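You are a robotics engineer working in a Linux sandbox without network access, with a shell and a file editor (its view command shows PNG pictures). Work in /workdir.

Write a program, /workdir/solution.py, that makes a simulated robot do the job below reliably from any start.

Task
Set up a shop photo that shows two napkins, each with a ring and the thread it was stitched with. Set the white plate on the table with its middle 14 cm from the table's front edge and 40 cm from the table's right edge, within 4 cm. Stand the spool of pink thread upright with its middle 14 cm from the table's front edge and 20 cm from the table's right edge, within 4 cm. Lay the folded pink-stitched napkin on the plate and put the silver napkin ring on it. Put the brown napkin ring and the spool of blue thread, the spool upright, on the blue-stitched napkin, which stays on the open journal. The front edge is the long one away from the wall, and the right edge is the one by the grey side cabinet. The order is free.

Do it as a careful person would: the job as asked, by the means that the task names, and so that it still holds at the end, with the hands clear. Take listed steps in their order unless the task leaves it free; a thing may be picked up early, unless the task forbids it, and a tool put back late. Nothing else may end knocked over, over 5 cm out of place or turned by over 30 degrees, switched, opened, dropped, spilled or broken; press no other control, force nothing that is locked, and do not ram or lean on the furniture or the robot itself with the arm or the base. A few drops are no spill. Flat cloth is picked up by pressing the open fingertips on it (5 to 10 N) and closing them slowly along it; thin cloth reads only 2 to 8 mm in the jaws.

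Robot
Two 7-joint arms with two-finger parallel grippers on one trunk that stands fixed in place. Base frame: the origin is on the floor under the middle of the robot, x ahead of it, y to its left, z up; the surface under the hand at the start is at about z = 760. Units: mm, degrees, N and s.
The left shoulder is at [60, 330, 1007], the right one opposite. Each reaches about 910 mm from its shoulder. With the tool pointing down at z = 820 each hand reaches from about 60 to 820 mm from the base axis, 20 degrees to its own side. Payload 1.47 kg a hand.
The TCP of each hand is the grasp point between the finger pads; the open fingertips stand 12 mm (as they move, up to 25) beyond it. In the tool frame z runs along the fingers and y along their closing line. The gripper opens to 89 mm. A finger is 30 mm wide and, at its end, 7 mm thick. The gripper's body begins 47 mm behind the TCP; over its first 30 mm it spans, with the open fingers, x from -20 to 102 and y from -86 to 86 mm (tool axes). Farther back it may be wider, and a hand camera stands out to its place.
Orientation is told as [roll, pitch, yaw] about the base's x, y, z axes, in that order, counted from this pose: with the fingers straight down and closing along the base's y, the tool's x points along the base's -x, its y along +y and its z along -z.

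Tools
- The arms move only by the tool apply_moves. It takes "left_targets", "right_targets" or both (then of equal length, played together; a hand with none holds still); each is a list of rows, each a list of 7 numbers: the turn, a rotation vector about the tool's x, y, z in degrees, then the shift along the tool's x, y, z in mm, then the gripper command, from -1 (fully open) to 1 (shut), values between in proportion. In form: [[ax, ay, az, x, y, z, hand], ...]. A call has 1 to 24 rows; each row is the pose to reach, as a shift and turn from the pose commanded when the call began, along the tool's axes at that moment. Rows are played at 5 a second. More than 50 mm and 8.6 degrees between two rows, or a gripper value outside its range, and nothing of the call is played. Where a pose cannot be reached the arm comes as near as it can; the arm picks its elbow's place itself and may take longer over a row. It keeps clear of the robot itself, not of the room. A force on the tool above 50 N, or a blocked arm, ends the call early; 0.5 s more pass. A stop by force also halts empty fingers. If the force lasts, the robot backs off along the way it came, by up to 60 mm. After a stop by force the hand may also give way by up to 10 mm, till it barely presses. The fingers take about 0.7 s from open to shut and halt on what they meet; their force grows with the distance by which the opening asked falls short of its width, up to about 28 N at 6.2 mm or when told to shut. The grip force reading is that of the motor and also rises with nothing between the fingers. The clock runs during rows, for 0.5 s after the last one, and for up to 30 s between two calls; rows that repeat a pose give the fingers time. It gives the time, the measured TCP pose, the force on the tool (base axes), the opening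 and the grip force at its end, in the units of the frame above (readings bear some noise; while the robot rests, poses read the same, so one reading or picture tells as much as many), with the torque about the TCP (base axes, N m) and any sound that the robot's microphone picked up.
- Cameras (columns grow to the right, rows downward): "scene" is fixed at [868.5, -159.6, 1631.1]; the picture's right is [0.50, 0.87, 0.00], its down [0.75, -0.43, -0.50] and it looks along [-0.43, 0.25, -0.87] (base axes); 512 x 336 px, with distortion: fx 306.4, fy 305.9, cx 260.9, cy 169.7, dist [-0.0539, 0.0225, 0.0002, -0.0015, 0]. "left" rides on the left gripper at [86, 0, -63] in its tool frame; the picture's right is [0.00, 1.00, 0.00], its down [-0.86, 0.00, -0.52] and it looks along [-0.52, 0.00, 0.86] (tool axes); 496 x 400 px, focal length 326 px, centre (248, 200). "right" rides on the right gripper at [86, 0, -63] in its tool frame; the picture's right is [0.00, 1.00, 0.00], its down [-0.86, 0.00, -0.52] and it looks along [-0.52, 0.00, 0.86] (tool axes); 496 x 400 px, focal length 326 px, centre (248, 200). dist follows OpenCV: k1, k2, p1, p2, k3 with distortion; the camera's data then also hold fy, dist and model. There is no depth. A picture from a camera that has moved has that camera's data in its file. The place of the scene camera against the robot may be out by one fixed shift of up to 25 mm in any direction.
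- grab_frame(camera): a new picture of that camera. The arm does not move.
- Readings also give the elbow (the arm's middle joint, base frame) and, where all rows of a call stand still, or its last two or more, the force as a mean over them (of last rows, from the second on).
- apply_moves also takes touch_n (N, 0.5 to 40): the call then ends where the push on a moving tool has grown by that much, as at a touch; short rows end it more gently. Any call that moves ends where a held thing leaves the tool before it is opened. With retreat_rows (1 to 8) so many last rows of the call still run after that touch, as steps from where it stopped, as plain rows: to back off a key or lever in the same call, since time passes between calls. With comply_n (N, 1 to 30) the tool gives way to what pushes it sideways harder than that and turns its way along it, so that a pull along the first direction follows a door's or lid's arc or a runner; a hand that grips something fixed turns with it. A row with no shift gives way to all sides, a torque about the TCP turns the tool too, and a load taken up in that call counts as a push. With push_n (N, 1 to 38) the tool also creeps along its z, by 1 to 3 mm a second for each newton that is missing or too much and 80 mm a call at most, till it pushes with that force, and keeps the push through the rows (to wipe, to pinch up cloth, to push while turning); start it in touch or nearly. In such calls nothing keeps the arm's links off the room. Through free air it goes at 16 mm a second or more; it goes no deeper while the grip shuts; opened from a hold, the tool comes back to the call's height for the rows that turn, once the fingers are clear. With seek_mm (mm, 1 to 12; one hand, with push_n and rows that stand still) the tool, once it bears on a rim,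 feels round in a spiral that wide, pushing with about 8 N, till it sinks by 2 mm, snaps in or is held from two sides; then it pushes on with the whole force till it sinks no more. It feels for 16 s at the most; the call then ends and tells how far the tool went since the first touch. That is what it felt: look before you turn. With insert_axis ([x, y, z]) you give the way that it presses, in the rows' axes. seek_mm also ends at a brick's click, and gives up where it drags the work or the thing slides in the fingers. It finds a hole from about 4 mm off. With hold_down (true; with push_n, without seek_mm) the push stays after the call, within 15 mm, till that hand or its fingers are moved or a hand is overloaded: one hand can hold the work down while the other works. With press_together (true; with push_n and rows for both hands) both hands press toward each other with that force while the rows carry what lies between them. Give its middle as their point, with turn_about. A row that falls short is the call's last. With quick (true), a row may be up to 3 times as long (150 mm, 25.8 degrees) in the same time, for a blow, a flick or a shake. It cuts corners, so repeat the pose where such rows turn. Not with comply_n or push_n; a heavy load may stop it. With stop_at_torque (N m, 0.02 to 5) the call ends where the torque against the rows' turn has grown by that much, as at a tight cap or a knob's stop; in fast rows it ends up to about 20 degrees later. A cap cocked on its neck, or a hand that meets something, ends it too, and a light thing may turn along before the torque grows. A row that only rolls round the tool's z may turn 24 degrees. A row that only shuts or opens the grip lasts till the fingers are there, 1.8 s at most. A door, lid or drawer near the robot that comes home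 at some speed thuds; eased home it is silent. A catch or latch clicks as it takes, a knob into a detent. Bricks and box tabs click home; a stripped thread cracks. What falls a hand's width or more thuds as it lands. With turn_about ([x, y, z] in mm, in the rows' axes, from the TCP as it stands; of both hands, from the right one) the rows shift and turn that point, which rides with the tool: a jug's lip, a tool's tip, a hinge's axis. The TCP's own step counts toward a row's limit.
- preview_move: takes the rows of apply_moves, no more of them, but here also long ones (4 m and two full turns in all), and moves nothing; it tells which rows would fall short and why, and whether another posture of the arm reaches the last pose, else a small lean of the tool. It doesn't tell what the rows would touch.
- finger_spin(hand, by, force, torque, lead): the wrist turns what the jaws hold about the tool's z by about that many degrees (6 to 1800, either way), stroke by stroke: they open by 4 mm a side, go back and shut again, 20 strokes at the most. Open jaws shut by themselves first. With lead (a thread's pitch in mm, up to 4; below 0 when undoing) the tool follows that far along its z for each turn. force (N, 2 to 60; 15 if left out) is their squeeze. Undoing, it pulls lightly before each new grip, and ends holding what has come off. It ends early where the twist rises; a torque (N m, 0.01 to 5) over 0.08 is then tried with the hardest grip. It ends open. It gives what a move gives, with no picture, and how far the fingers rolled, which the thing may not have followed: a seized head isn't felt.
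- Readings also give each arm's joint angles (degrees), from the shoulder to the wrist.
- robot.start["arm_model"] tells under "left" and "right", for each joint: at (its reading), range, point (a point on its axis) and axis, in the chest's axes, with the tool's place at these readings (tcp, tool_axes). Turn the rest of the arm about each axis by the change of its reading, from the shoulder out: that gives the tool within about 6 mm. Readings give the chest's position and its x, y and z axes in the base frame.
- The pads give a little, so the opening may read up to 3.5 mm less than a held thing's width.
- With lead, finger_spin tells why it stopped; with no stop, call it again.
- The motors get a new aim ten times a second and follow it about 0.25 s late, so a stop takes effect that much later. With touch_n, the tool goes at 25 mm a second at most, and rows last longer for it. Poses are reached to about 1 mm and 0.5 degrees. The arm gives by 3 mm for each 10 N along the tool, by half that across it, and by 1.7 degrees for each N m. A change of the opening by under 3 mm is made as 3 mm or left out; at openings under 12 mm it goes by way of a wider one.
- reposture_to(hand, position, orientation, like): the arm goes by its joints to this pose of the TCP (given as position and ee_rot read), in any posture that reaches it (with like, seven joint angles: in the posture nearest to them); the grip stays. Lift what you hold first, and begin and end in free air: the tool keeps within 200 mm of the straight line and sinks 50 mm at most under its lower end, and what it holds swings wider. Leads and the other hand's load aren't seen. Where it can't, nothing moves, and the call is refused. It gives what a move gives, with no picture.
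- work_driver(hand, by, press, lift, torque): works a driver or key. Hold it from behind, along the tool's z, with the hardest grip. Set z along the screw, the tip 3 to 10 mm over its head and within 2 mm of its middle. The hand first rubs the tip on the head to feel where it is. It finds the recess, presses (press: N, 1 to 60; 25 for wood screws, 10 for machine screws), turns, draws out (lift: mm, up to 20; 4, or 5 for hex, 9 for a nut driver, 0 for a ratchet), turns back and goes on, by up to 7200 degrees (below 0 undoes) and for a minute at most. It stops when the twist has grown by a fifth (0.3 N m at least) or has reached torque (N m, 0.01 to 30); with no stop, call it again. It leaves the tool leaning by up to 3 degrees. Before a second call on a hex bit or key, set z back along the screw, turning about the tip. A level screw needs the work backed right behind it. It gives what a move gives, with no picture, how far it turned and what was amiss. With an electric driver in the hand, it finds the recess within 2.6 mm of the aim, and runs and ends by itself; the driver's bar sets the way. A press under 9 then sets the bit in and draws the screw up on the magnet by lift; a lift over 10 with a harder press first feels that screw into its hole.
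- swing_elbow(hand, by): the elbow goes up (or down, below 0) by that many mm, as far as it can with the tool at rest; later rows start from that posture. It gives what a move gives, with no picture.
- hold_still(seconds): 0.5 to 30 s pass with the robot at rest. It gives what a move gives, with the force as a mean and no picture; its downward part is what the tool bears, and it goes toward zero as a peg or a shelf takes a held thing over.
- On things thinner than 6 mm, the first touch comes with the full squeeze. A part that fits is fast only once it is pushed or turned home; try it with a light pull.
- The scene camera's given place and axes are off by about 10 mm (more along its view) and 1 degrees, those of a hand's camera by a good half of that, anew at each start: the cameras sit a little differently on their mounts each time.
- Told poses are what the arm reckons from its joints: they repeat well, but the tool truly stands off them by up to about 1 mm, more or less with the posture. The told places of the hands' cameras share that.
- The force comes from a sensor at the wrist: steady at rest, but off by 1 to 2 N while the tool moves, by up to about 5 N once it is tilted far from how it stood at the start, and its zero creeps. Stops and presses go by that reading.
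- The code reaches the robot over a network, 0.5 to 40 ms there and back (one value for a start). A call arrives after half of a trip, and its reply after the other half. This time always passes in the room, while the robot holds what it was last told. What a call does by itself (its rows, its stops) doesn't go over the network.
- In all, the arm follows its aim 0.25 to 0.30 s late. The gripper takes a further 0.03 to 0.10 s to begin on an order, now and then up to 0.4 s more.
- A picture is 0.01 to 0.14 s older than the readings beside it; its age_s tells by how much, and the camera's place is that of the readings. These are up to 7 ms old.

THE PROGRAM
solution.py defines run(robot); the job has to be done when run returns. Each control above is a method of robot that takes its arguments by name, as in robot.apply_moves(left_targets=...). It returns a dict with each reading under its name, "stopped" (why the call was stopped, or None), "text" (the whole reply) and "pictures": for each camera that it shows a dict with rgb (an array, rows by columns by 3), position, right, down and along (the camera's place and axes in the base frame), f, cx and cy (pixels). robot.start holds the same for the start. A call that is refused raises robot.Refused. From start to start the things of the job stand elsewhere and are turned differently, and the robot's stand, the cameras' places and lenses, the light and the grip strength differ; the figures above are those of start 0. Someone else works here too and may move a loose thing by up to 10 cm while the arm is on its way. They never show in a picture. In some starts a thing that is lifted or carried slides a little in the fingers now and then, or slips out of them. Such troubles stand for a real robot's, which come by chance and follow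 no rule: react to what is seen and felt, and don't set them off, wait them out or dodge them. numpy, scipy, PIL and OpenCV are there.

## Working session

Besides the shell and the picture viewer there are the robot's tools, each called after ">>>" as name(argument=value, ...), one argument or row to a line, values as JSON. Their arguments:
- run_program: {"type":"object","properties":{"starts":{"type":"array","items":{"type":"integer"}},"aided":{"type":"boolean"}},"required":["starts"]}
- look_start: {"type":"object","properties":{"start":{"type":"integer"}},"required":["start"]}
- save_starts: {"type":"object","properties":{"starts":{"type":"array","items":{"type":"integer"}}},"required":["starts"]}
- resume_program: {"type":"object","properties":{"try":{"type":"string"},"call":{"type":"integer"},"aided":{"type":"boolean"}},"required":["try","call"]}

Start 0 reads:
clock: 0.0
left_position: [453.8, 235.7, 1073.2]
left_ee_rot: [0.0, 0.1, 0.0]
left_ft_force: [0.0, 0.0, 0.0]
left_torque: [0.0, 0.0, 0.0]
left_gripper_width: 88.8
left_grip_force: 0.2
left_joint angles: [66.0, -21.1, -43.5, 114.0, -14.5, 81.9, -153.5]
left_elbow: [65.0, 408.8, 1294.0]
right_position: [440.2, -144.4, 1063.4]
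right_ee_rot: [0.0, -0.1, -0.1]
right_ft_force: [0.0, 0.0, 0.0]
right_torque: [0.0, 0.0, 0.0]
right_gripper_width: 88.8
right_grip_force: 0.1
right_joint angles: [86.8, -19.4, -51.7, 112.4, -15.5, 80.3, -140.5]
right_elbow: [96.8, -399.1, 1293.9]
chest position: [-0.1, -0.0, 1007.1]
chest axes: [[1.0, -0.0002, 0.0], [0.0002, 1.0, 0.0], [0.0, 0.0, 1.0]]
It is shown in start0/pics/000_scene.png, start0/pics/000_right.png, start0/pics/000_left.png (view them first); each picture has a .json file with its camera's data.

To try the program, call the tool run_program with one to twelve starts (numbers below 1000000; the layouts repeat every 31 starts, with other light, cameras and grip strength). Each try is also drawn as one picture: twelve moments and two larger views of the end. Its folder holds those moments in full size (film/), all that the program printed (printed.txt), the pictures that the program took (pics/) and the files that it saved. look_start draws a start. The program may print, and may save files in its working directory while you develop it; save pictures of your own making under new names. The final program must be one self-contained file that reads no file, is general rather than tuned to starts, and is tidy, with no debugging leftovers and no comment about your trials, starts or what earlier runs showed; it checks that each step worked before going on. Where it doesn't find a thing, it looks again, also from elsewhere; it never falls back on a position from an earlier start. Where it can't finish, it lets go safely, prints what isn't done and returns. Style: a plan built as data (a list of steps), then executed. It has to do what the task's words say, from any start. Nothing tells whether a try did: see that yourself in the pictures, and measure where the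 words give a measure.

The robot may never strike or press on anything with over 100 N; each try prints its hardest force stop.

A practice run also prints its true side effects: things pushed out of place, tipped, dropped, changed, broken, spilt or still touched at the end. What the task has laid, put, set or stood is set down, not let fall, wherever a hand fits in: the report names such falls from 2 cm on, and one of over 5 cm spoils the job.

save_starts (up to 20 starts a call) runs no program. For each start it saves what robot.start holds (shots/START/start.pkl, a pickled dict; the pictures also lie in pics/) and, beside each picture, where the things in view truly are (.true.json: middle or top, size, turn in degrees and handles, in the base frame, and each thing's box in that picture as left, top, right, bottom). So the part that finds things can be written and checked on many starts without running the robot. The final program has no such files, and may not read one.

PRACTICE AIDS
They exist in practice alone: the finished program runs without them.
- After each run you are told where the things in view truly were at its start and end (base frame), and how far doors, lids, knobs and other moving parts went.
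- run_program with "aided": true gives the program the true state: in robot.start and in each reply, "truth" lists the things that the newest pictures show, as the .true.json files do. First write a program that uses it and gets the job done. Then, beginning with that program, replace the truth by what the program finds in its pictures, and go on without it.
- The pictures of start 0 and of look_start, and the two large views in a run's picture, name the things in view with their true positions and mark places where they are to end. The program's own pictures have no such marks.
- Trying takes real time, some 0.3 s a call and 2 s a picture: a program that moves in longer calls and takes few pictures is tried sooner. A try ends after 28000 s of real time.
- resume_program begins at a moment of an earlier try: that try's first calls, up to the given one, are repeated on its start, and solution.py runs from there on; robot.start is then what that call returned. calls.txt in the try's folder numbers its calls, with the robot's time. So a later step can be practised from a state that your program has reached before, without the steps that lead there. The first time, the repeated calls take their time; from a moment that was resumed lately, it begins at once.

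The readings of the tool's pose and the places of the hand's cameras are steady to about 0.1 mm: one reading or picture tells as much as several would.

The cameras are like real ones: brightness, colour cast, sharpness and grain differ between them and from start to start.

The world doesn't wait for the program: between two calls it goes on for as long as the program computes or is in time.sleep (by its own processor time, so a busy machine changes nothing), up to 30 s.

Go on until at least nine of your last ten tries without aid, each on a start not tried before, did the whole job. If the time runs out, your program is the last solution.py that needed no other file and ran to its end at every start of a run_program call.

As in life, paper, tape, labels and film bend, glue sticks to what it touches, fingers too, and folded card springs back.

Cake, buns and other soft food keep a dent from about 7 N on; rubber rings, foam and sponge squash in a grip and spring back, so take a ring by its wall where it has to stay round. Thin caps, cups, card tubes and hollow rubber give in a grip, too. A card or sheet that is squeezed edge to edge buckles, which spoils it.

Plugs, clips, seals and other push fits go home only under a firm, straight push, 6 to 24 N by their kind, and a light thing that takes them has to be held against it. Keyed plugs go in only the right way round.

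```bash
cd /workdir; ls -laR . | head -50; cat start0/pics/*.json; python3 -c "import cv2, scipy, numpy; print(cv2.__version__, scipy.__version__, numpy.__version__)"; nproc; free -g
```

```text
.:
total 16
drwxr-xr-x  4 agent agent 4096 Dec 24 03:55 .
drwxr-xr-x 22 root  root  4096 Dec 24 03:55 ..
drwxr-xr-x  2 agent agent 4096 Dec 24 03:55 pics
drwxr-xr-x  3 agent agent 4096 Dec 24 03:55 start0

./pics:
total 8
drwxr-xr-x 2 agent agent 4096 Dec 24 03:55 .
drwxr-xr-x 4 agent agent 4096 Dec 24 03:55 ..

./start0:
total 12
drwxr-xr-x 3 agent agent 4096 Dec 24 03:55 .
drwxr-xr-x 4 agent agent 4096 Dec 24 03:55 ..
drwxr-xr-x 2 agent agent 4096 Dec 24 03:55 pics

./start0/pics:
total 824
drwxr-xr-x 2 agent agent   4096 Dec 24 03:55 .
drwxr-xr-x 3 agent agent   4096 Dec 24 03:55 ..
-rw-r--r-- 1 agent agent    193 Jan  1  1970 000_left.json
-rw-r--r-- 1 agent agent 283968 Jan  1  1970 000_left.png
-rw-r--r-- 1 agent agent    195 Jan  1  1970 000_right.json
-rw-r--r-- 1 agent agent 279127 Jan  1  1970 000_right.png
-rw-r--r-- 1 agent agent    272 Jan  1  1970 000_scene.json
-rw-r--r-- 1 agent agent 253109 Jan  1  1970 000_scene.png
{"position": [367.7, 235.9, 1136.3], "right": [0.0003, 1.0, 0.0003], "down": [0.8563, -0.0005, 0.5165], "along": [0.5165, 0.0001, -0.8563], "f": 326.3, "cx": 248.0, "cy": 200.0, "age_s": 0.053}{"position": [353.0, -144.3, 1126.4], "right": [0.0016, 1.0, 0.0004], "down": [0.8548, -0.0016, 0.5188], "along": [0.5188, -0.0005, -0.8548], "f": 326.3, "cx": 248.0, "cy": 200.0, "age_s": 0.044}{"position": [868.5, -159.6, 1631.1], "right": [0.4976, 0.8674, 0.0], "down": [0.753, -0.432, -0.4964], "along": [-0.4306, 0.247, -0.8681], "f": 306.4, "cx": 260.9, "cy": 169.7, "fy": 305.9, "dist": [-0.0539, 0.0225, 0.0002, -0.0015, 0], "model": "radial", "age_s": 0.022}4.12.0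 1.16.1 2.3.5
2
               total        used        free      shared  buff/cache   available
Mem:               3           0           3           0           0           3
Swap:              0           0           0
```

View /workdir/start0/pics/000_scene.png

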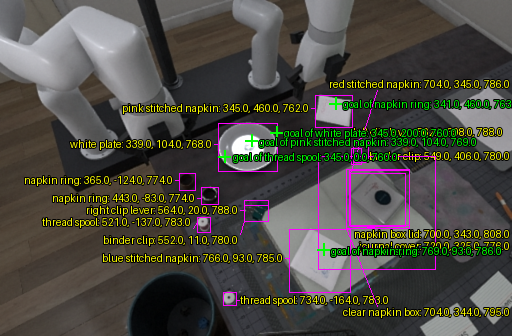

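View /workdir/start0/pics/000_right.png

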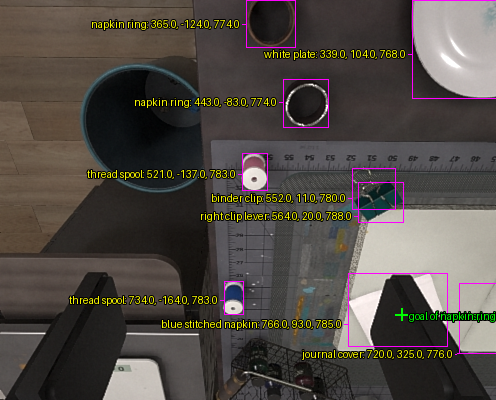

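View /workdir/start0/pics/000_left.png

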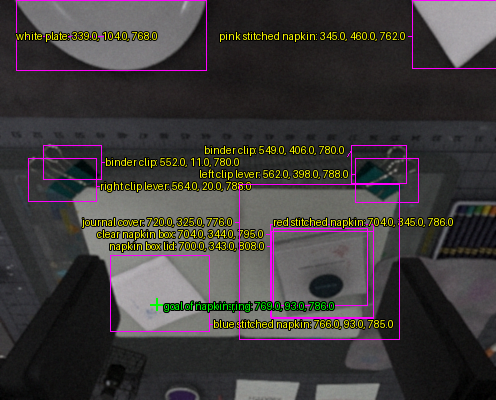

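>>> save_starts(
  starts=[0,1,2,3,4,5,6,7,8,9,10,11,12,13,14,15,16,17,18,19],
)

```text
shots/0: start.pkl, pics/000_scene.true.json, pics/000_right.true.json, pics/000_left.true.json
shots/1: start.pkl, pics/000_scene.true.json, pics/000_right.true.json, pics/000_left.true.json
shots/2: start.pkl, pics/000_scene.true.json, pics/000_right.true.json, pics/000_left.true.json
shots/3: start.pkl, pics/000_scene.true.json, pics/000_right.true.json, pics/000_left.true.json
shots/4: start.pkl, pics/000_scene.true.json, pics/000_right.true.json, pics/000_left.true.json
shots/5: start.pkl, pics/000_scene.true.json, pics/000_right.true.json, pics/000_left.true.json
shots/6: start.pkl, pics/000_scene.true.json, pics/000_right.true.json, pics/000_left.true.json
shots/7: start.pkl, pics/000_scene.true.json, pics/000_right.true.json, pics/000_left.true.json
shots/8: start.pkl, pics/000_scene.true.json, pics/000_right.true.json, pics/000_left.true.json
shots/9: start.pkl, pics/000_scene.true.json, pics/000_right.true.json, pics/000_left.true.json
shots/10: start.pkl, pics/000_scene.true.json, pics/000_right.true.json, pics/000_left.true.json
shots/11: start.pkl, pics/000_scene.true.json, pics/000_right.true.json, pics/000_left.true.json
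shots/12: start.pkl, pics/000_scene.true.json, pics/000_right.true.json, pics/000_left.true.json
shots/13: start.pkl, pics/000_scene.true.json, pics/000_right.true.json, pics/000_left.true.json
shots/14: start.pkl, pics/000_scene.true.json, pics/000_right.true.json, pics/000_left.true.json
shots/15: start.pkl, pics/000_scene.true.json, pics/000_right.true.json, pics/000_left.true.json
shots/16: start.pkl, pics/000_scene.true.json, pics/000_right.true.json, pics/000_left.true.json
shots/17: start.pkl, pics/000_scene.true.json, pics/000_right.true.json, pics/000_left.true.json
shots/18: start.pkl, pics/000_scene.true.json, pics/000_right.true.json, pics/000_left.true.json
shots/19: start.pkl, pics/000_scene.true.json, pics/000_right.true.json, pics/000_left.true.json
```

```bash
cd /workdir; ls shots/0 shots/0/pics; cat shots/0/pics/000_scene.true.json; echo; python3 -c "
import pickle
d=pickle.load(open('shots/0/start.pkl','rb'))
for k,v in d.items():
    if k=='pictures':
        for c,p in v.items(): print(c,{a:(b if a!='rgb' else (b.shape,b.dtype)) for a,b in p.items()})
    else: print(repr(k),repr(v))
"
```

```text
shots/0:
pics
start.pkl

shots/0/pics:
000_left.json
000_left.png
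000_left.true.json
000_right.json
000_right.png
000_right.true.json
000_scene.json
000_scene.png
000_scene.true.json
{"time_s": 0.0, "things": [{"name": "white plate", "centre": [339.0, 104.0, 768.0], "size": [193.0, 193.0, 17.0], "yaw": -72.0, "tilt": 0, "foot_top_z": [760.0, 777.0], "box": [218, 123, 277, 171]}, {"name": "table front strip", "top": [345.0, 580.0, 760.0], "size": [1440.0, 250.0], "yaw": -90.0}, {"name": "thread spool", "centre": [521.0, -137.0, 783.0], "size": [28.0, 28.0, 43.0], "yaw": 76.0, "tilt": 0, "foot_top_z": [762.0, 805.0], "box": [197, 217, 210, 232]}, {"name": "thread spool", "centre": [734.0, -164.0, 783.0], "size": [28.0, 28.0, 43.0], "yaw": -92.0, "tilt": 0, "foot_top_z": [762.0, 805.0], "box": [223, 292, 236, 305]}, {"name": "blue stitched napkin", "centre": [766.0, 93.0, 785.0], "corners": [[850.0, 68.0, 783.0], [788.0, 177.0, 786.0], [681.0, 118.0, 783.0], [740.0, 11.0, 783.0]], "top_z": 789.0, "own_corners": [[850.0, 68.0, 783.0], [848.0, 74.0, 785.0], [844.0, 71.0, 786.0], [845.0, 69.0, 786.0]], "lies_open": 0.27, "box": [289, 229, 350, 292]}, {"name": "napkin ring", "centre": [365.0, -124.0, 774.0], "size": [46.0, 46.0, 28.0], "yaw": 97.0, "tilt": 0, "foot_top_z": [760.0, 788.0], "box": [179, 173, 195, 190]}, {"name": "pink stitched napkin", "centre": [345.0, 460.0, 762.0], "corners": [[433.0, 461.0, 762.0], [345.0, 547.0, 761.0], [258.0, 460.0, 761.0], [348.0, 374.0, 765.0]], "top_z": 766.0, "own_corners": [[258.0, 460.0, 761.0], [261.0, 455.0, 762.0], [263.0, 458.0, 763.0], [262.0, 461.0, 763.0]], "lies_open": 0.27, "box": [315, 95, 352, 127]}, {"name": "napkin ring", "centre": [443.0, -83.0, 774.0], "size": [46.0, 46.0, 28.0], "yaw": -32.0, "tilt": 0, "foot_top_z": [760.0, 788.0], "box": [201, 187, 218, 204]}, {"name": "right clip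 lever", "centre": [564.0, 20.0, 788.0], "moves": "turns", "axis": [0.62, -0.79, 0.0], "pivot": [553.0, 12.0, 792.0], "now": -1.3, "shut_open": [-29.0, 20.0], "box": [244, 200, 268, 221]}, {"name": "left clip lever", "centre": [562.0, 398.0, 788.0], "moves": "turns", "axis": [-0.54, -0.84, 0.0], "pivot": [551.0, 405.0, 792.0], "now": -1.4, "shut_open": [-29.0, 20.0], "box": [353, 142, 368, 162]}, {"name": "binder clip", "centre": [552.0, 11.0, 780.0], "size": [49.0, 65.0, 25.0], "yaw": -52.0, "tilt": 1, "foot_top_z": [767.0, 792.0], "box": [244, 205, 268, 221]}, {"name": "binder clip", "centre": [549.0, 406.0, 780.0], "size": [49.0, 65.0, 25.0], "yaw": -123.0, "tilt": 0, "foot_top_z": [767.0, 792.0], "box": [351, 148, 361, 164]}, {"name": "napkin box lid", "centre": [700.0, 343.0, 808.0], "handles": [[640.0, 329.0, 805.0]], "moves": "turns", "axis": [-0.24, 0.97, 0.0], "pivot": [767.0, 360.0, 809.0], "now": -0.0, "shut_open": [0.0, 150.0], "box": [349, 170, 409, 225]}, {"name": "clear napkin box", "centre": [704.0, 344.0, 795.0], "size": [127.0, 130.0, 25.0], "yaw": -76.0, "tilt": 0, "foot_top_z": [783.0, 808.0], "box": [346, 169, 409, 228]}, {"name": "red stitched napkin", "centre": [704.0, 345.0, 786.0], "corners": [[779.0, 300.0, 787.0], [750.0, 418.0, 788.0], [630.0, 389.0, 786.0], [661.0, 271.0, 791.0]], "top_z": 793.0, "own_corners": [[630.0, 389.0, 786.0], [630.0, 386.0, 786.0], [634.0, 387.0, 788.0], [634.0, 390.0, 788.0]], "lies_open": 0.27, "box": [350, 173, 405, 226]}, {"name": "journal cover", "centre": [720.0, 325.0, 776.0], "handles": [[700.0, 425.0, 776.0]], "moves": "turns", "axis": [1.0, 0.0, 0.0], "pivot": [700.0, 225.0, 783.0], "now": -0.0, "shut_open": [180.0, 0.0], "box": [318, 156, 435, 269]}]}
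'stopped' None
'text' 'clock: 0.0\nleft_position: [453.8, 235.7, 1073.2]\nleft_ee_rot: [0.0, 0.1, 0.0]\nleft_ft_force: [0.0, 0.0, 0.0]\nleft_torque: [0.0, 0.0, 0.0]\nleft_gripper_width: 88.8\nleft_grip_force: 0.2\nleft_joint angles: [66.0, -21.1, -43.5, 114.0, -14.5, 81.9, -153.5]\nleft_elbow: [65.0, 408.8, 1294.0]\nright_position: [440.2, -144.4, 1063.4]\nright_ee_rot: [0.0, -0.1, -0.1]\nright_ft_force: [0.0, 0.0, 0.0]\nright_torque: [0.0, 0.0, 0.0]\nright_gripper_width: 88.8\nright_grip_force: 0.1\nright_joint angles: [86.8, -19.4, -51.7, 112.4, -15.5, 80.3, -140.5]\nright_elbow: [96.8, -399.1, 1293.9]\nchest position: [-0.1, -0.0, 1007.1]\nchest axes: [[1.0, -0.0002, 0.0], [0.0002, 1.0, 0.0], [0.0, 0.0, 1.0]]'
'clock' 0.0
'left_position' [453.8, 235.7, 1073.2]
'left_ee_rot' [0.0, 0.1, 0.0]
'left_ft_force' [0.0, 0.0, 0.0]
'left_torque' [0.0, 0.0, 0.0]
'left_gripper_width' 88.8
'left_grip_force' 0.2
'left_joint angles' [66.0, -21.1, -43.5, 114.0, -14.5, 81.9, -153.5]
'left_elbow' [65.0, 408.8, 1294.0]
'right_position' [440.2, -144.4, 1063.4]
'right_ee_rot' [0.0, -0.1, -0.1]
'right_ft_force' [0.0, 0.0, 0.0]
'right_torque' [0.0, 0.0, 0.0]
'right_gripper_width' 88.8
'right_grip_force' 0.1
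'right_joint angles' [86.8, -19.4, -51.7, 112.4, -15.5, 80.3, -140.5]
'right_elbow' [96.8, -399.1, 1293.9]
'chest position' [-0.1, -0.0, 1007.1]
'chest axes' [[1.0, -0.0002, 0.0], [0.0002, 1.0, 0.0], [0.0, 0.0, 1.0]]
scene {'position': array([ 868.5, -159.6, 1631.1]), 'right': array([0.4976, 0.8674, 0.    ]), 'down': array([ 0.753 , -0.432 , -0.4964]), 'along': array([-0.4306,  0.247 , -0.8681]), 'f': 306.4, 'cx': 260.9, 'cy': 169.7, 'fy': 305.9, 'dist': array([-0.0539,  0.0225,  0.0002, -0.0015,  0.    ]), 'model': 'radial', 'age_s': 0.022, 'rgb': ((336, 512, 3), dtype('uint8'))}
right {'position': array([ 353. , -144.3, 1126.4]), 'right': array([1.6e-03, 1.0e+00, 4.0e-04]), 'down': array([ 0.8548, -0.0016,  0.5188]), 'along': array([ 5.188e-01, -5.000e-04, -8.548e-01]), 'f': 326.3, 'cx': 248.0, 'cy': 200.0, 'age_s': 0.044, 'rgb': ((400, 496, 3), dtype('uint8'))}
left {'position': array([ 367.7,  235.9, 1136.3]), 'right': array([3.e-04, 1.e+00, 3.e-04]), 'down': array([ 8.563e-01, -5.000e-04,  5.165e-01]), 'along': array([ 5.165e-01,  1.000e-04, -8.563e-01]), 'f': 326.3, 'cx': 248.0, 'cy': 200.0, 'age_s': 0.053, 'rgb': ((400, 496, 3), dtype('uint8'))}
'arm_model' {'left': {'at': [65.98, -21.1, -43.49, 114.0, -14.46, 81.94, -153.45], 'range': [[-175.0, 175.0], [-116.0, 118.0], [-175.0, 175.0], [-3.0, 181.0], [-175.0, 175.0], [-95.0, 178.0], [-175.0, 175.0]], 'point': [[60.0, 330.0, 0.0], [60.0, 330.0, 0.0], [17.1, 426.3, 273.4], [64.5, 408.6, 287.1], [386.0, 269.6, 313.1], [386.0, 269.6, 313.1], [453.9, 235.6, 216.0]], 'axis': [[0.0, 0.0, -1.0], [0.9134, 0.407, 0.0], [0.1465, -0.3288, -0.933], [0.4013, 0.8818, -0.2478], [-0.8856, 0.4426, 0.141], [0.447, 0.8945, -0.0006], [0.0009, 0.0002, 1.0]], 'slides': [False, False, False, False, False, False, False], 'tcp': [453.7, 235.6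, 66.2], 'tool_axes': [[-1.0, 0.0, 0.0009], [0.0, 1.0, -0.0002], [-0.0009, -0.0002, -1.0]]}, 'right': {'at': [86.85, -19.45, -51.71, 112.36, -15.45, 80.26, -140.48], 'range': [[-175.0, 175.0], [-116.0, 118.0], [-175.0, 175.0], [-3.0, 181.0], [-175.0, 175.0], [-95.0, 178.0], [-175.0, 175.0]], 'point': [[60.0, -330.0, 0.0], [60.0, -330.0, 0.0], [54.6, -427.4, 276.3], [97.5, -399.0, 287.1], [381.0, -192.5, 303.3], [381.0, -192.5, 303.3], [439.9, -144.2, 206.4]], 'axis': [[0.0, 0.0, 1.0], [-0.9985, 0.055, 0.0], [-0.0183, -0.3324, 0.943], [-0.578, 0.773, 0.2613], [0.7614, 0.6261, -0.1679], [-0.6353, 0.7723, -0.0014], [0.0019, -0.0002, -1.0]], 'slides': [False, False, False, False, False, False, False], 'tcp': [440.2, -144.3, 56.6], 'tool_axes': [[-1.0, 0.0014, -0.0019], [0.0014, 1.0, -0.0002], [0.0019, -0.0002, -1.0]]}}
```

```bash
cd /workdir; mkdir -p v; python3 -c "
import cv2,numpy as np
a=cv2.imread('shots/0/pics/000_scene.png'); cv2.imwrite('v/a.png',cv2.resize(a,None,fx=3,fy=3,interpolation=cv2.INTER_CUBIC))
ims=[cv2.imread(f'shots/{i}/pics/000_scene.png') for i in range(20)]
print([i.shape for i in ims])
for i,m in enumerate(ims): cv2.putText(m,str(i),(5,20),0,0.7,(0,255,255),2)
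cv2.imwrite('v/b.png',np.vstack([np.hstack(ims[r*3:r*3+3]) for r in range(4)]))
"
```

```text
[(336, 512, 3), (336, 512, 3), (336, 512, 3), (336, 512, 3), (336, 512, 3), (336, 512, 3), (336, 512, 3), (336, 512, 3), (336, 512, 3), (336, 512, 3), (336, 512, 3), (336, 512, 3), (336, 512, 3), (336, 512, 3), (336, 512, 3), (336, 512, 3), (336, 512, 3), (336, 512, 3), (336, 512, 3), (336, 512, 3)]
```

View /workdir/v/a.png

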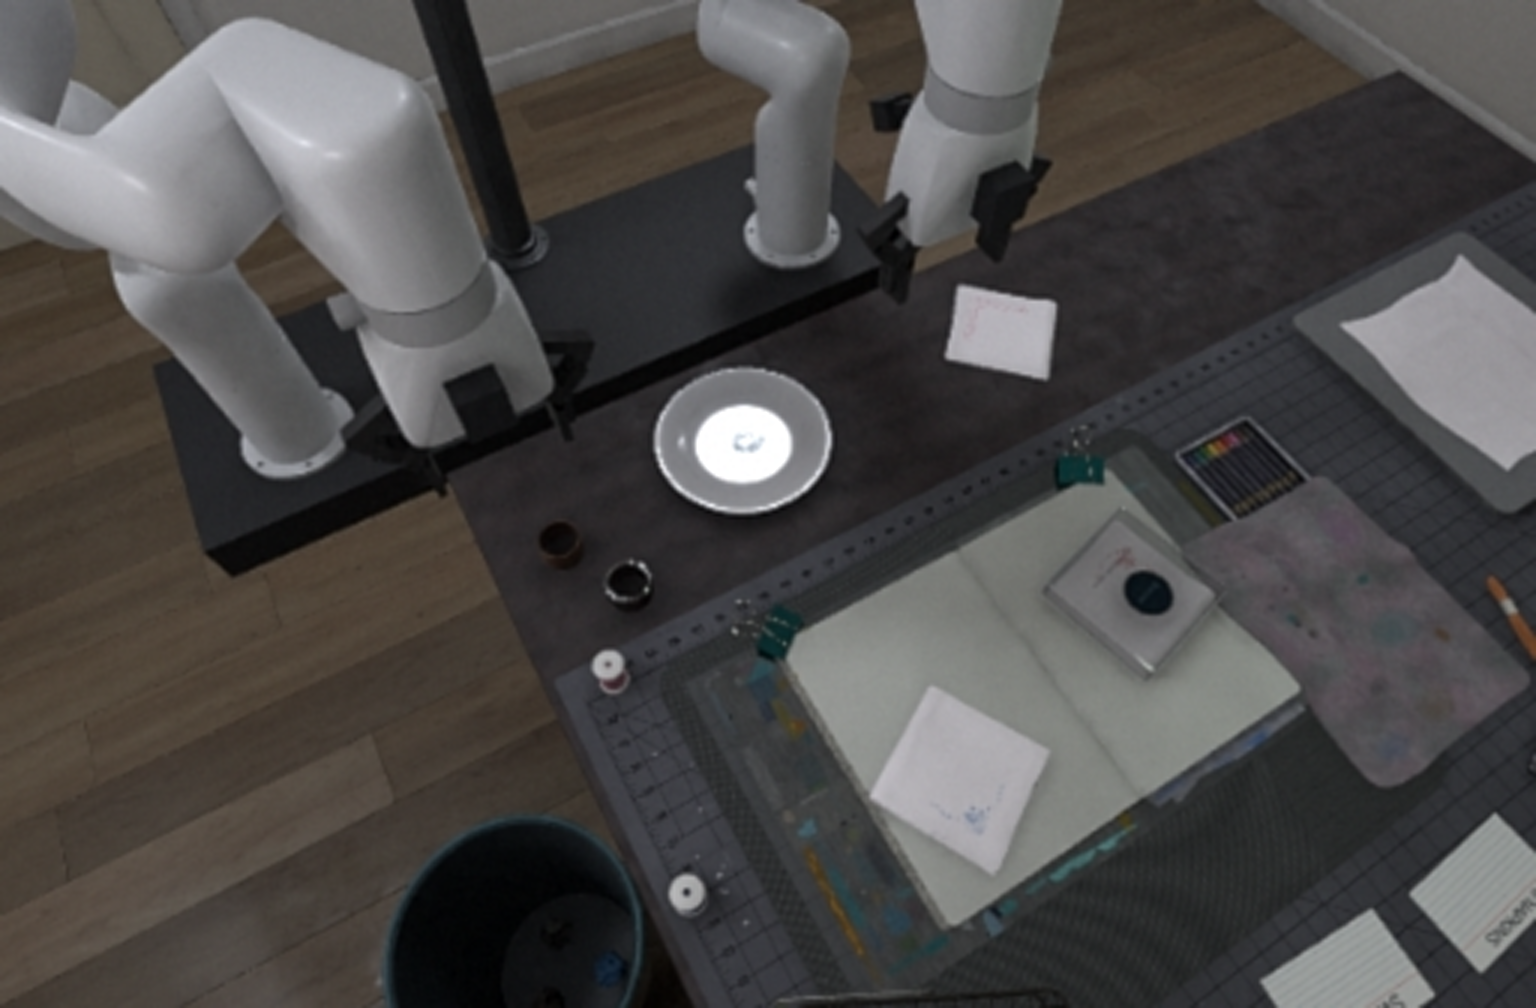

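View /workdir/v/b.png

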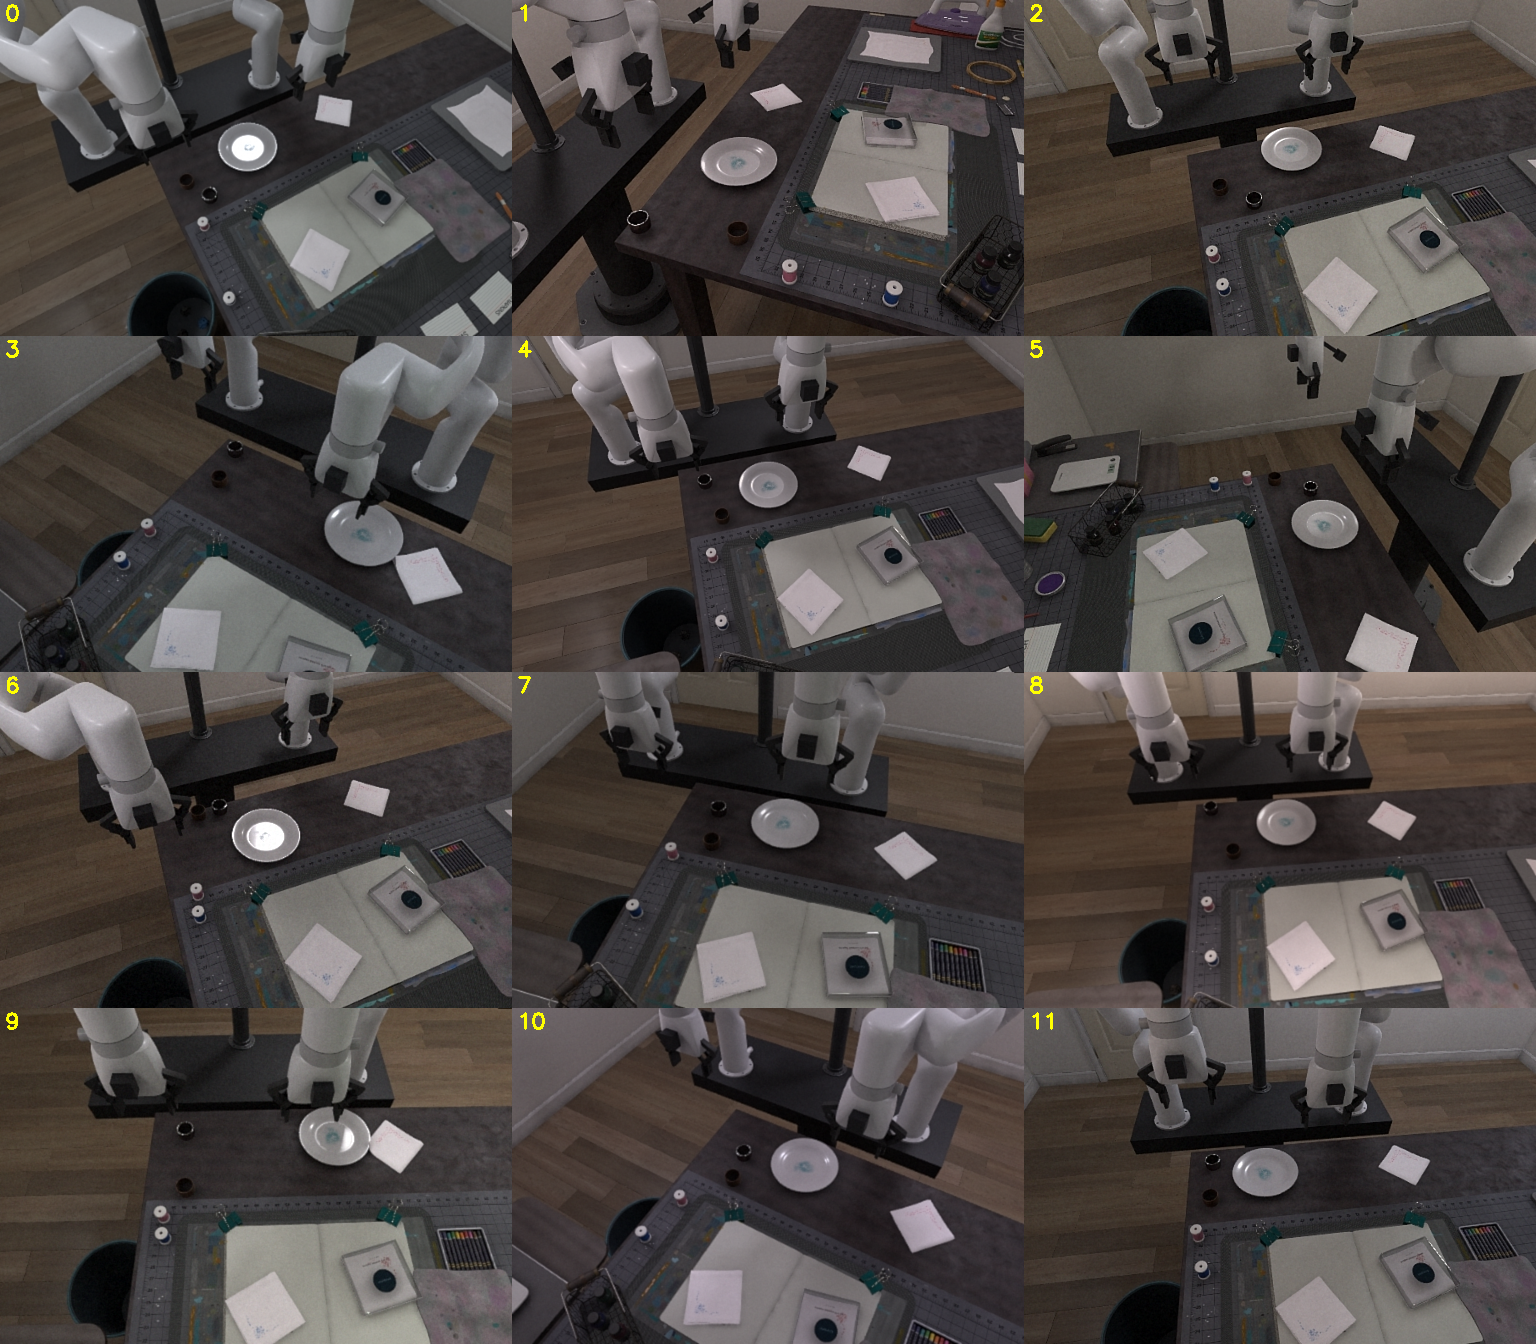

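```bash
cd /workdir; cat > tab.py <<'E'
import json,pickle,sys,glob,numpy as np
def truth(i):
    out={}
    for c in ('scene','left','right'):
        for t in json.load(open(f'shots/{i}/pics/000_{c}.true.json'))['things']:
            out[(t['name'],tuple(t.get('centre',t.get('top'))))]=t
    return list(out.values())
if __name__=='__main__':
  names=set()
  for i in sorted(int(p.split('/')[1]) for p in glob.glob('shots/*')):
    T=truth(i); d=pickle.load(open(f'shots/{i}/start.pkl','rb'))
    names|={t['name'] for t in T}
    s=f'{i:2d} '
    for n in ['table front strip','white plate','pink stitched napkin','blue stitched napkin','napkin ring','thread spool']:
        for t in T:
            if t['name']==n:
                c=t.get('centre',t.get('top')); s+=f"{n[:5]}({c[0]:.0f},{c[1]:.0f}"+(f",{c[2]:.0f},{t['yaw']:.0f}" if 'top' in t else '')+') '
    print(s, d['left_position'],d['right_position'],d['left_ee_rot'],[ (round(p['f']),p['rgb'].shape[1]) for p in d['pictures'].values()])
  print(names)
E
python3 tab.py
python3 -c "
import cv2,numpy as np
ims=[cv2.imread(f'shots/{i}/pics/000_{c}.png') for i in range(6) for c in ('right','left')]
print([i.shape for i in ims])
cv2.imwrite('v/b.png',np.vstack([np.hstack(ims[r*4:r*4+4]) for r in range(3)]))
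"
```

```text
 0 table(345,580,760,-90) white(339,104) pink (345,460) blue (766,93) napki(365,-124) napki(443,-83) threa(521,-137) threa(734,-164)  [453.8, 235.7, 1073.2] [440.2, -144.4, 1063.4] [0.0, 0.1, 0.0] [(306, 512), (326, 496), (326, 496)]
 1 table(445,530,760,-90) white(464,67) pink (445,410) blue (866,43) napki(555,-155) napki(341,-194) threa(687,-219) threa(874,-206)  [430.6, 169.3, 1010.7] [410.5, -213.6, 1056.8] [0.0, 0.0, 0.0] [(397, 512), (326, 496), (326, 496)]
 2 table(445,580,760,-90) white(389,126) pink (445,460) blue (866,93) napki(482,-117) napki(555,-34) threa(691,-167) threa(779,-156)  [412.4, 209.7, 1055.1] [370.6, -125.9, 1077.7] [-0.1, -0.1, 0.0] [(326, 512), (326, 496), (326, 496)]
 3 table(395,530,760,-90) white(372,239) pink (395,411) blue (816,43) napki(422,-165) napki(303,-195) threa(653,-210) threa(756,-199)  [484.6, 188.6, 984.1] [410.0, -214.8, 1067.3] [0.0, 0.0, 0.0] [(395, 512), (326, 496), (326, 496)]
 4 table(345,630,760,-90) white(359,136) pink (345,510) blue (766,143) napki(446,-32) napki(297,-64) threa(575,-82) threa(764,-87)  [417.0, 200.5, 1091.0] [448.9, -112.8, 1023.1] [0.0, 0.0, 0.0] [(318, 512), (326, 496), (326, 496)]
 5 white(445,86) pink (445,460) blue (866,93) napki(537,-148) napki(438,-68) threa(626,-164) threa(734,-160)  [406.8, 220.3, 1076.1] [425.1, -183.3, 1064.9] [0.0, 0.0, 0.0] [(333, 512), (326, 496), (326, 496)]
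 6 table(445,530,760,-90) white(484,52) pink (445,410) blue (866,43) napki(338,-110) napki(338,-44) threa(605,-176) threa(666,-186)  [430.7, 167.8, 1045.7] [561.4, -221.8, 985.5] [0.0, 0.1, 0.2] [(334, 512), (326, 496), (326, 496)]
 7 table(345,630,760,-90) white(325,167) pink (345,510) blue (766,143) napki(447,-10) napki(323,-33) threa(514,-94) threa(694,-107)  [445.1, 219.0, 1045.3] [433.7, -162.2, 991.6] [0.0, -0.1, 0.1] [(356, 512), (326, 496), (326, 496)]
 8 table(395,580,760,-90) white(380,103) pink (395,460) blue (816,93) napki(483,-70) napki(299,-144) threa(659,-139) threa(806,-124)  [436.6, 152.9, 1058.6] [426.1, -181.4, 1048.4] [0.0, 0.0, 0.0] [(324, 512), (326, 496), (326, 496)]
 9 table(345,530,760,-90) white(316,251) pink (345,410) blue (766,43) napki(464,-142) napki(291,-153) threa(540,-190) threa(593,-182)  [440.9, 142.8, 1026.4] [431.3, -168.2, 1044.6] [0.0, 0.0, 0.1] [(354, 512), (326, 496), (326, 496)]
10 table(395,580,760,-90) white(371,105) pink (395,460) blue (816,93) napki(510,-51) napki(419,-71) threa(639,-134) threa(772,-153)  [450.2, 250.7, 1034.4] [419.2, -197.7, 1045.7] [0.0, 0.1, 0.1] [(366, 512), (326, 496), (326, 496)]
11 table(395,530,760,-90) white(385,-22) pink (395,410) blue (816,43) napki(466,-181) napki(330,-176) threa(583,-210) threa(684,-194)  [446.5, 121.5, 1001.7] [426.1, -180.8, 1072.0] [0.0, 0.0, 0.0] [(323, 512), (326, 496), (326, 496)]
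12 white(319,107) pink (345,510) blue (766,143) napki(452,-91) napki(287,-89) threa(548,-116) threa(673,-116)  [389.7, 249.3, 1090.1] [436.5, -152.9, 1003.0] [0.0, 0.2, 0.0] [(329, 512), (326, 496), (326, 496)]
13 table(345,580,760,-90) white(349,85) pink (345,460) blue (766,93) napki(443,-100) napki(231,-140) threa(601,-155) threa(731,-144)  [437.5, 150.2, 1012.7] [371.6, -123.4, 1081.8] [0.0, 0.0, 0.0] [(402, 512), (326, 496), (326, 496)]
14 table(345,580,760,-90) white(318,33) pink (345,460) blue (766,93) napki(392,-130) napki(307,-144) threa(546,-158) threa(762,-137)  [368.2, 130.8, 1089.8] [413.6, -208.0, 1036.0] [-0.1, 0.0, 0.0] [(334, 512), (326, 496), (326, 496)]
15 table(445,580,760,-90) white(442,91) pink (445,460) blue (866,93) napki(551,-111) napki(426,-147) threa(610,-136) threa(701,-144)  [430.7, 169.3, 1053.8] [361.1, -151.6, 1089.4] [0.0, 0.0, 0.0] [(388, 512), (326, 496), (326, 496)]
16 table(395,530,760,-90) white(371,249) pink (395,410) blue (816,43) napki(466,-170) napki(317,-110) threa(652,-204) threa(780,-191)  [376.3, 109.4, 1071.2] [371.7, -123.7, 1082.9] [0.0, 0.0, 0.0] [(294, 512), (326, 496), (326, 496)]
17 table(395,530,760,-90) white(406,33) pink (395,410) blue (816,43) napki(393,-170) napki(287,-185) threa(672,-186) threa(818,-175)  [436.2, 155.6, 1000.7] [492.3, -233.4, 997.4] [0.0, 0.0, 0.0] [(426, 512), (326, 496), (326, 496)]
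18 table(445,580,760,-90) white(445,118) pink (445,460) blue (866,93) napki(533,-62) napki(415,-130) threa(664,-157) threa(872,-169)  [460.2, 189.6, 1060.1] [415.5, -204.1, 1033.8] [0.0, 0.0, 0.0] [(404, 512), (326, 496), (326, 496)]
19 white(338,107) pink (345,460) blue (766,93) napki(462,-106) napki(336,-76) threa(553,-175) threa(621,-149)  [411.6, 211.3, 1033.9] [420.7, -193.4, 1053.0] [0.0, 0.0, 0.0] [(417, 512), (326, 496), (326, 496)]
{'blue stitched napkin', 'thread spool', 'table front strip', 'red stitched napkin', 'napkin ring', 'clear napkin box', 'journal cover', 'napkin box lid', 'white plate', 'left clip lever', 'art journal', 'pink stitched napkin', 'stained plastic board', 'binder clip', 'right clip lever'}
[(400, 496, 3), (400, 496, 3), (400, 496, 3), (400, 496, 3), (400, 496, 3), (400, 496, 3), (400, 496, 3), (400, 496, 3), (400, 496, 3), (400, 496, 3), (400, 496, 3), (400, 496, 3)]
```

View /workdir/v/b.png

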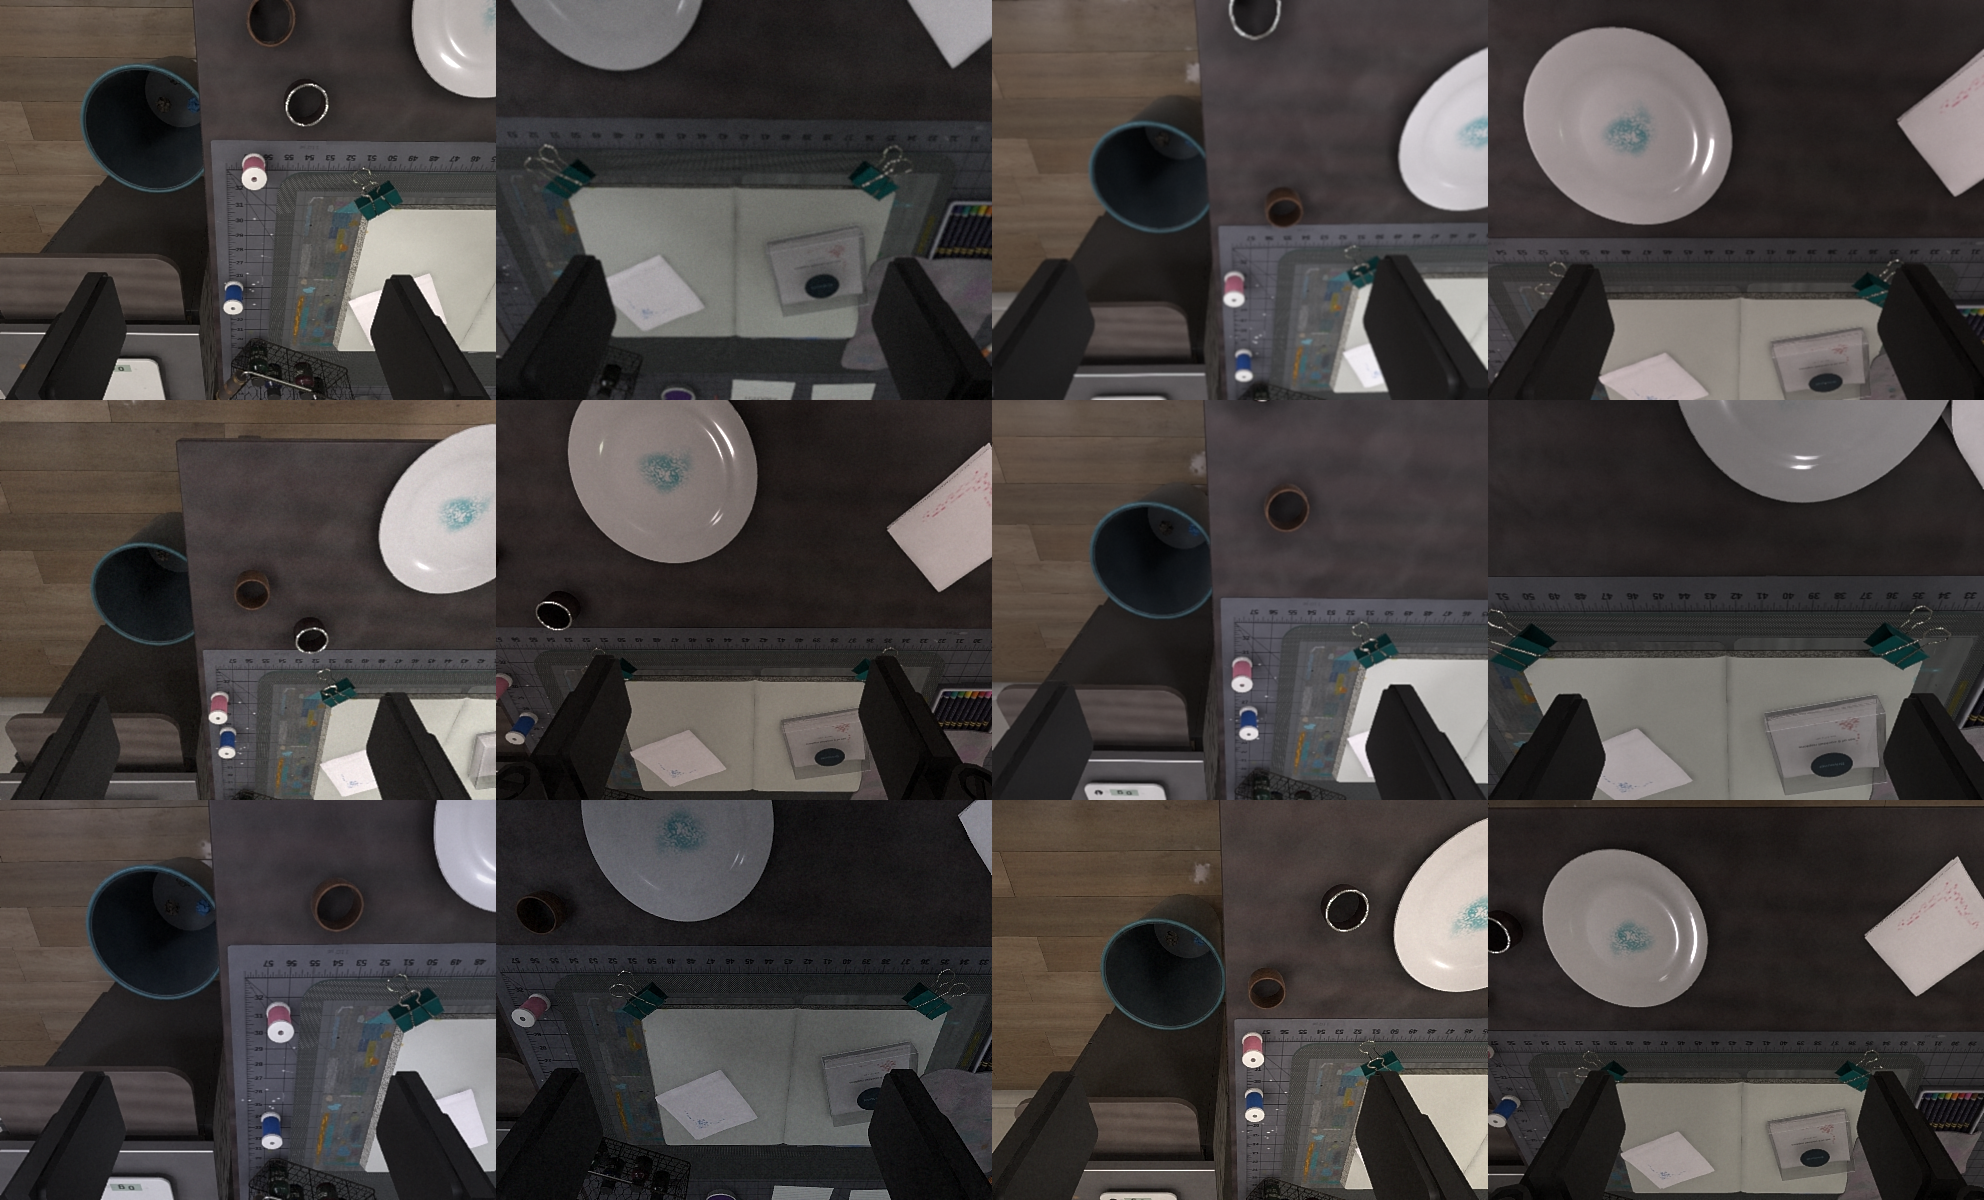

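>>> save_starts(
  starts=[20,21,22,23,24,25,26,27,28,29,30],
)

```text
shots/20: start.pkl, pics/000_scene.true.json, pics/000_right.true.json, pics/000_left.true.json
shots/21: start.pkl, pics/000_scene.true.json, pics/000_right.true.json, pics/000_left.true.json
shots/22: start.pkl, pics/000_scene.true.json, pics/000_right.true.json, pics/000_left.true.json
shots/23: start.pkl, pics/000_scene.true.json, pics/000_right.true.json, pics/000_left.true.json
shots/24: start.pkl, pics/000_scene.true.json, pics/000_right.true.json, pics/000_left.true.json
shots/25: start.pkl, pics/000_scene.true.json, pics/000_right.true.json, pics/000_left.true.json
shots/26: start.pkl, pics/000_scene.true.json, pics/000_right.true.json, pics/000_left.true.json
shots/27: start.pkl, pics/000_scene.true.json, pics/000_right.true.json, pics/000_left.true.json
shots/28: start.pkl, pics/000_scene.true.json, pics/000_right.true.json, pics/000_left.true.json
shots/29: start.pkl, pics/000_scene.true.json, pics/000_right.true.json, pics/000_left.true.json
shots/30: start.pkl, pics/000_scene.true.json, pics/000_right.true.json, pics/000_left.true.json
```

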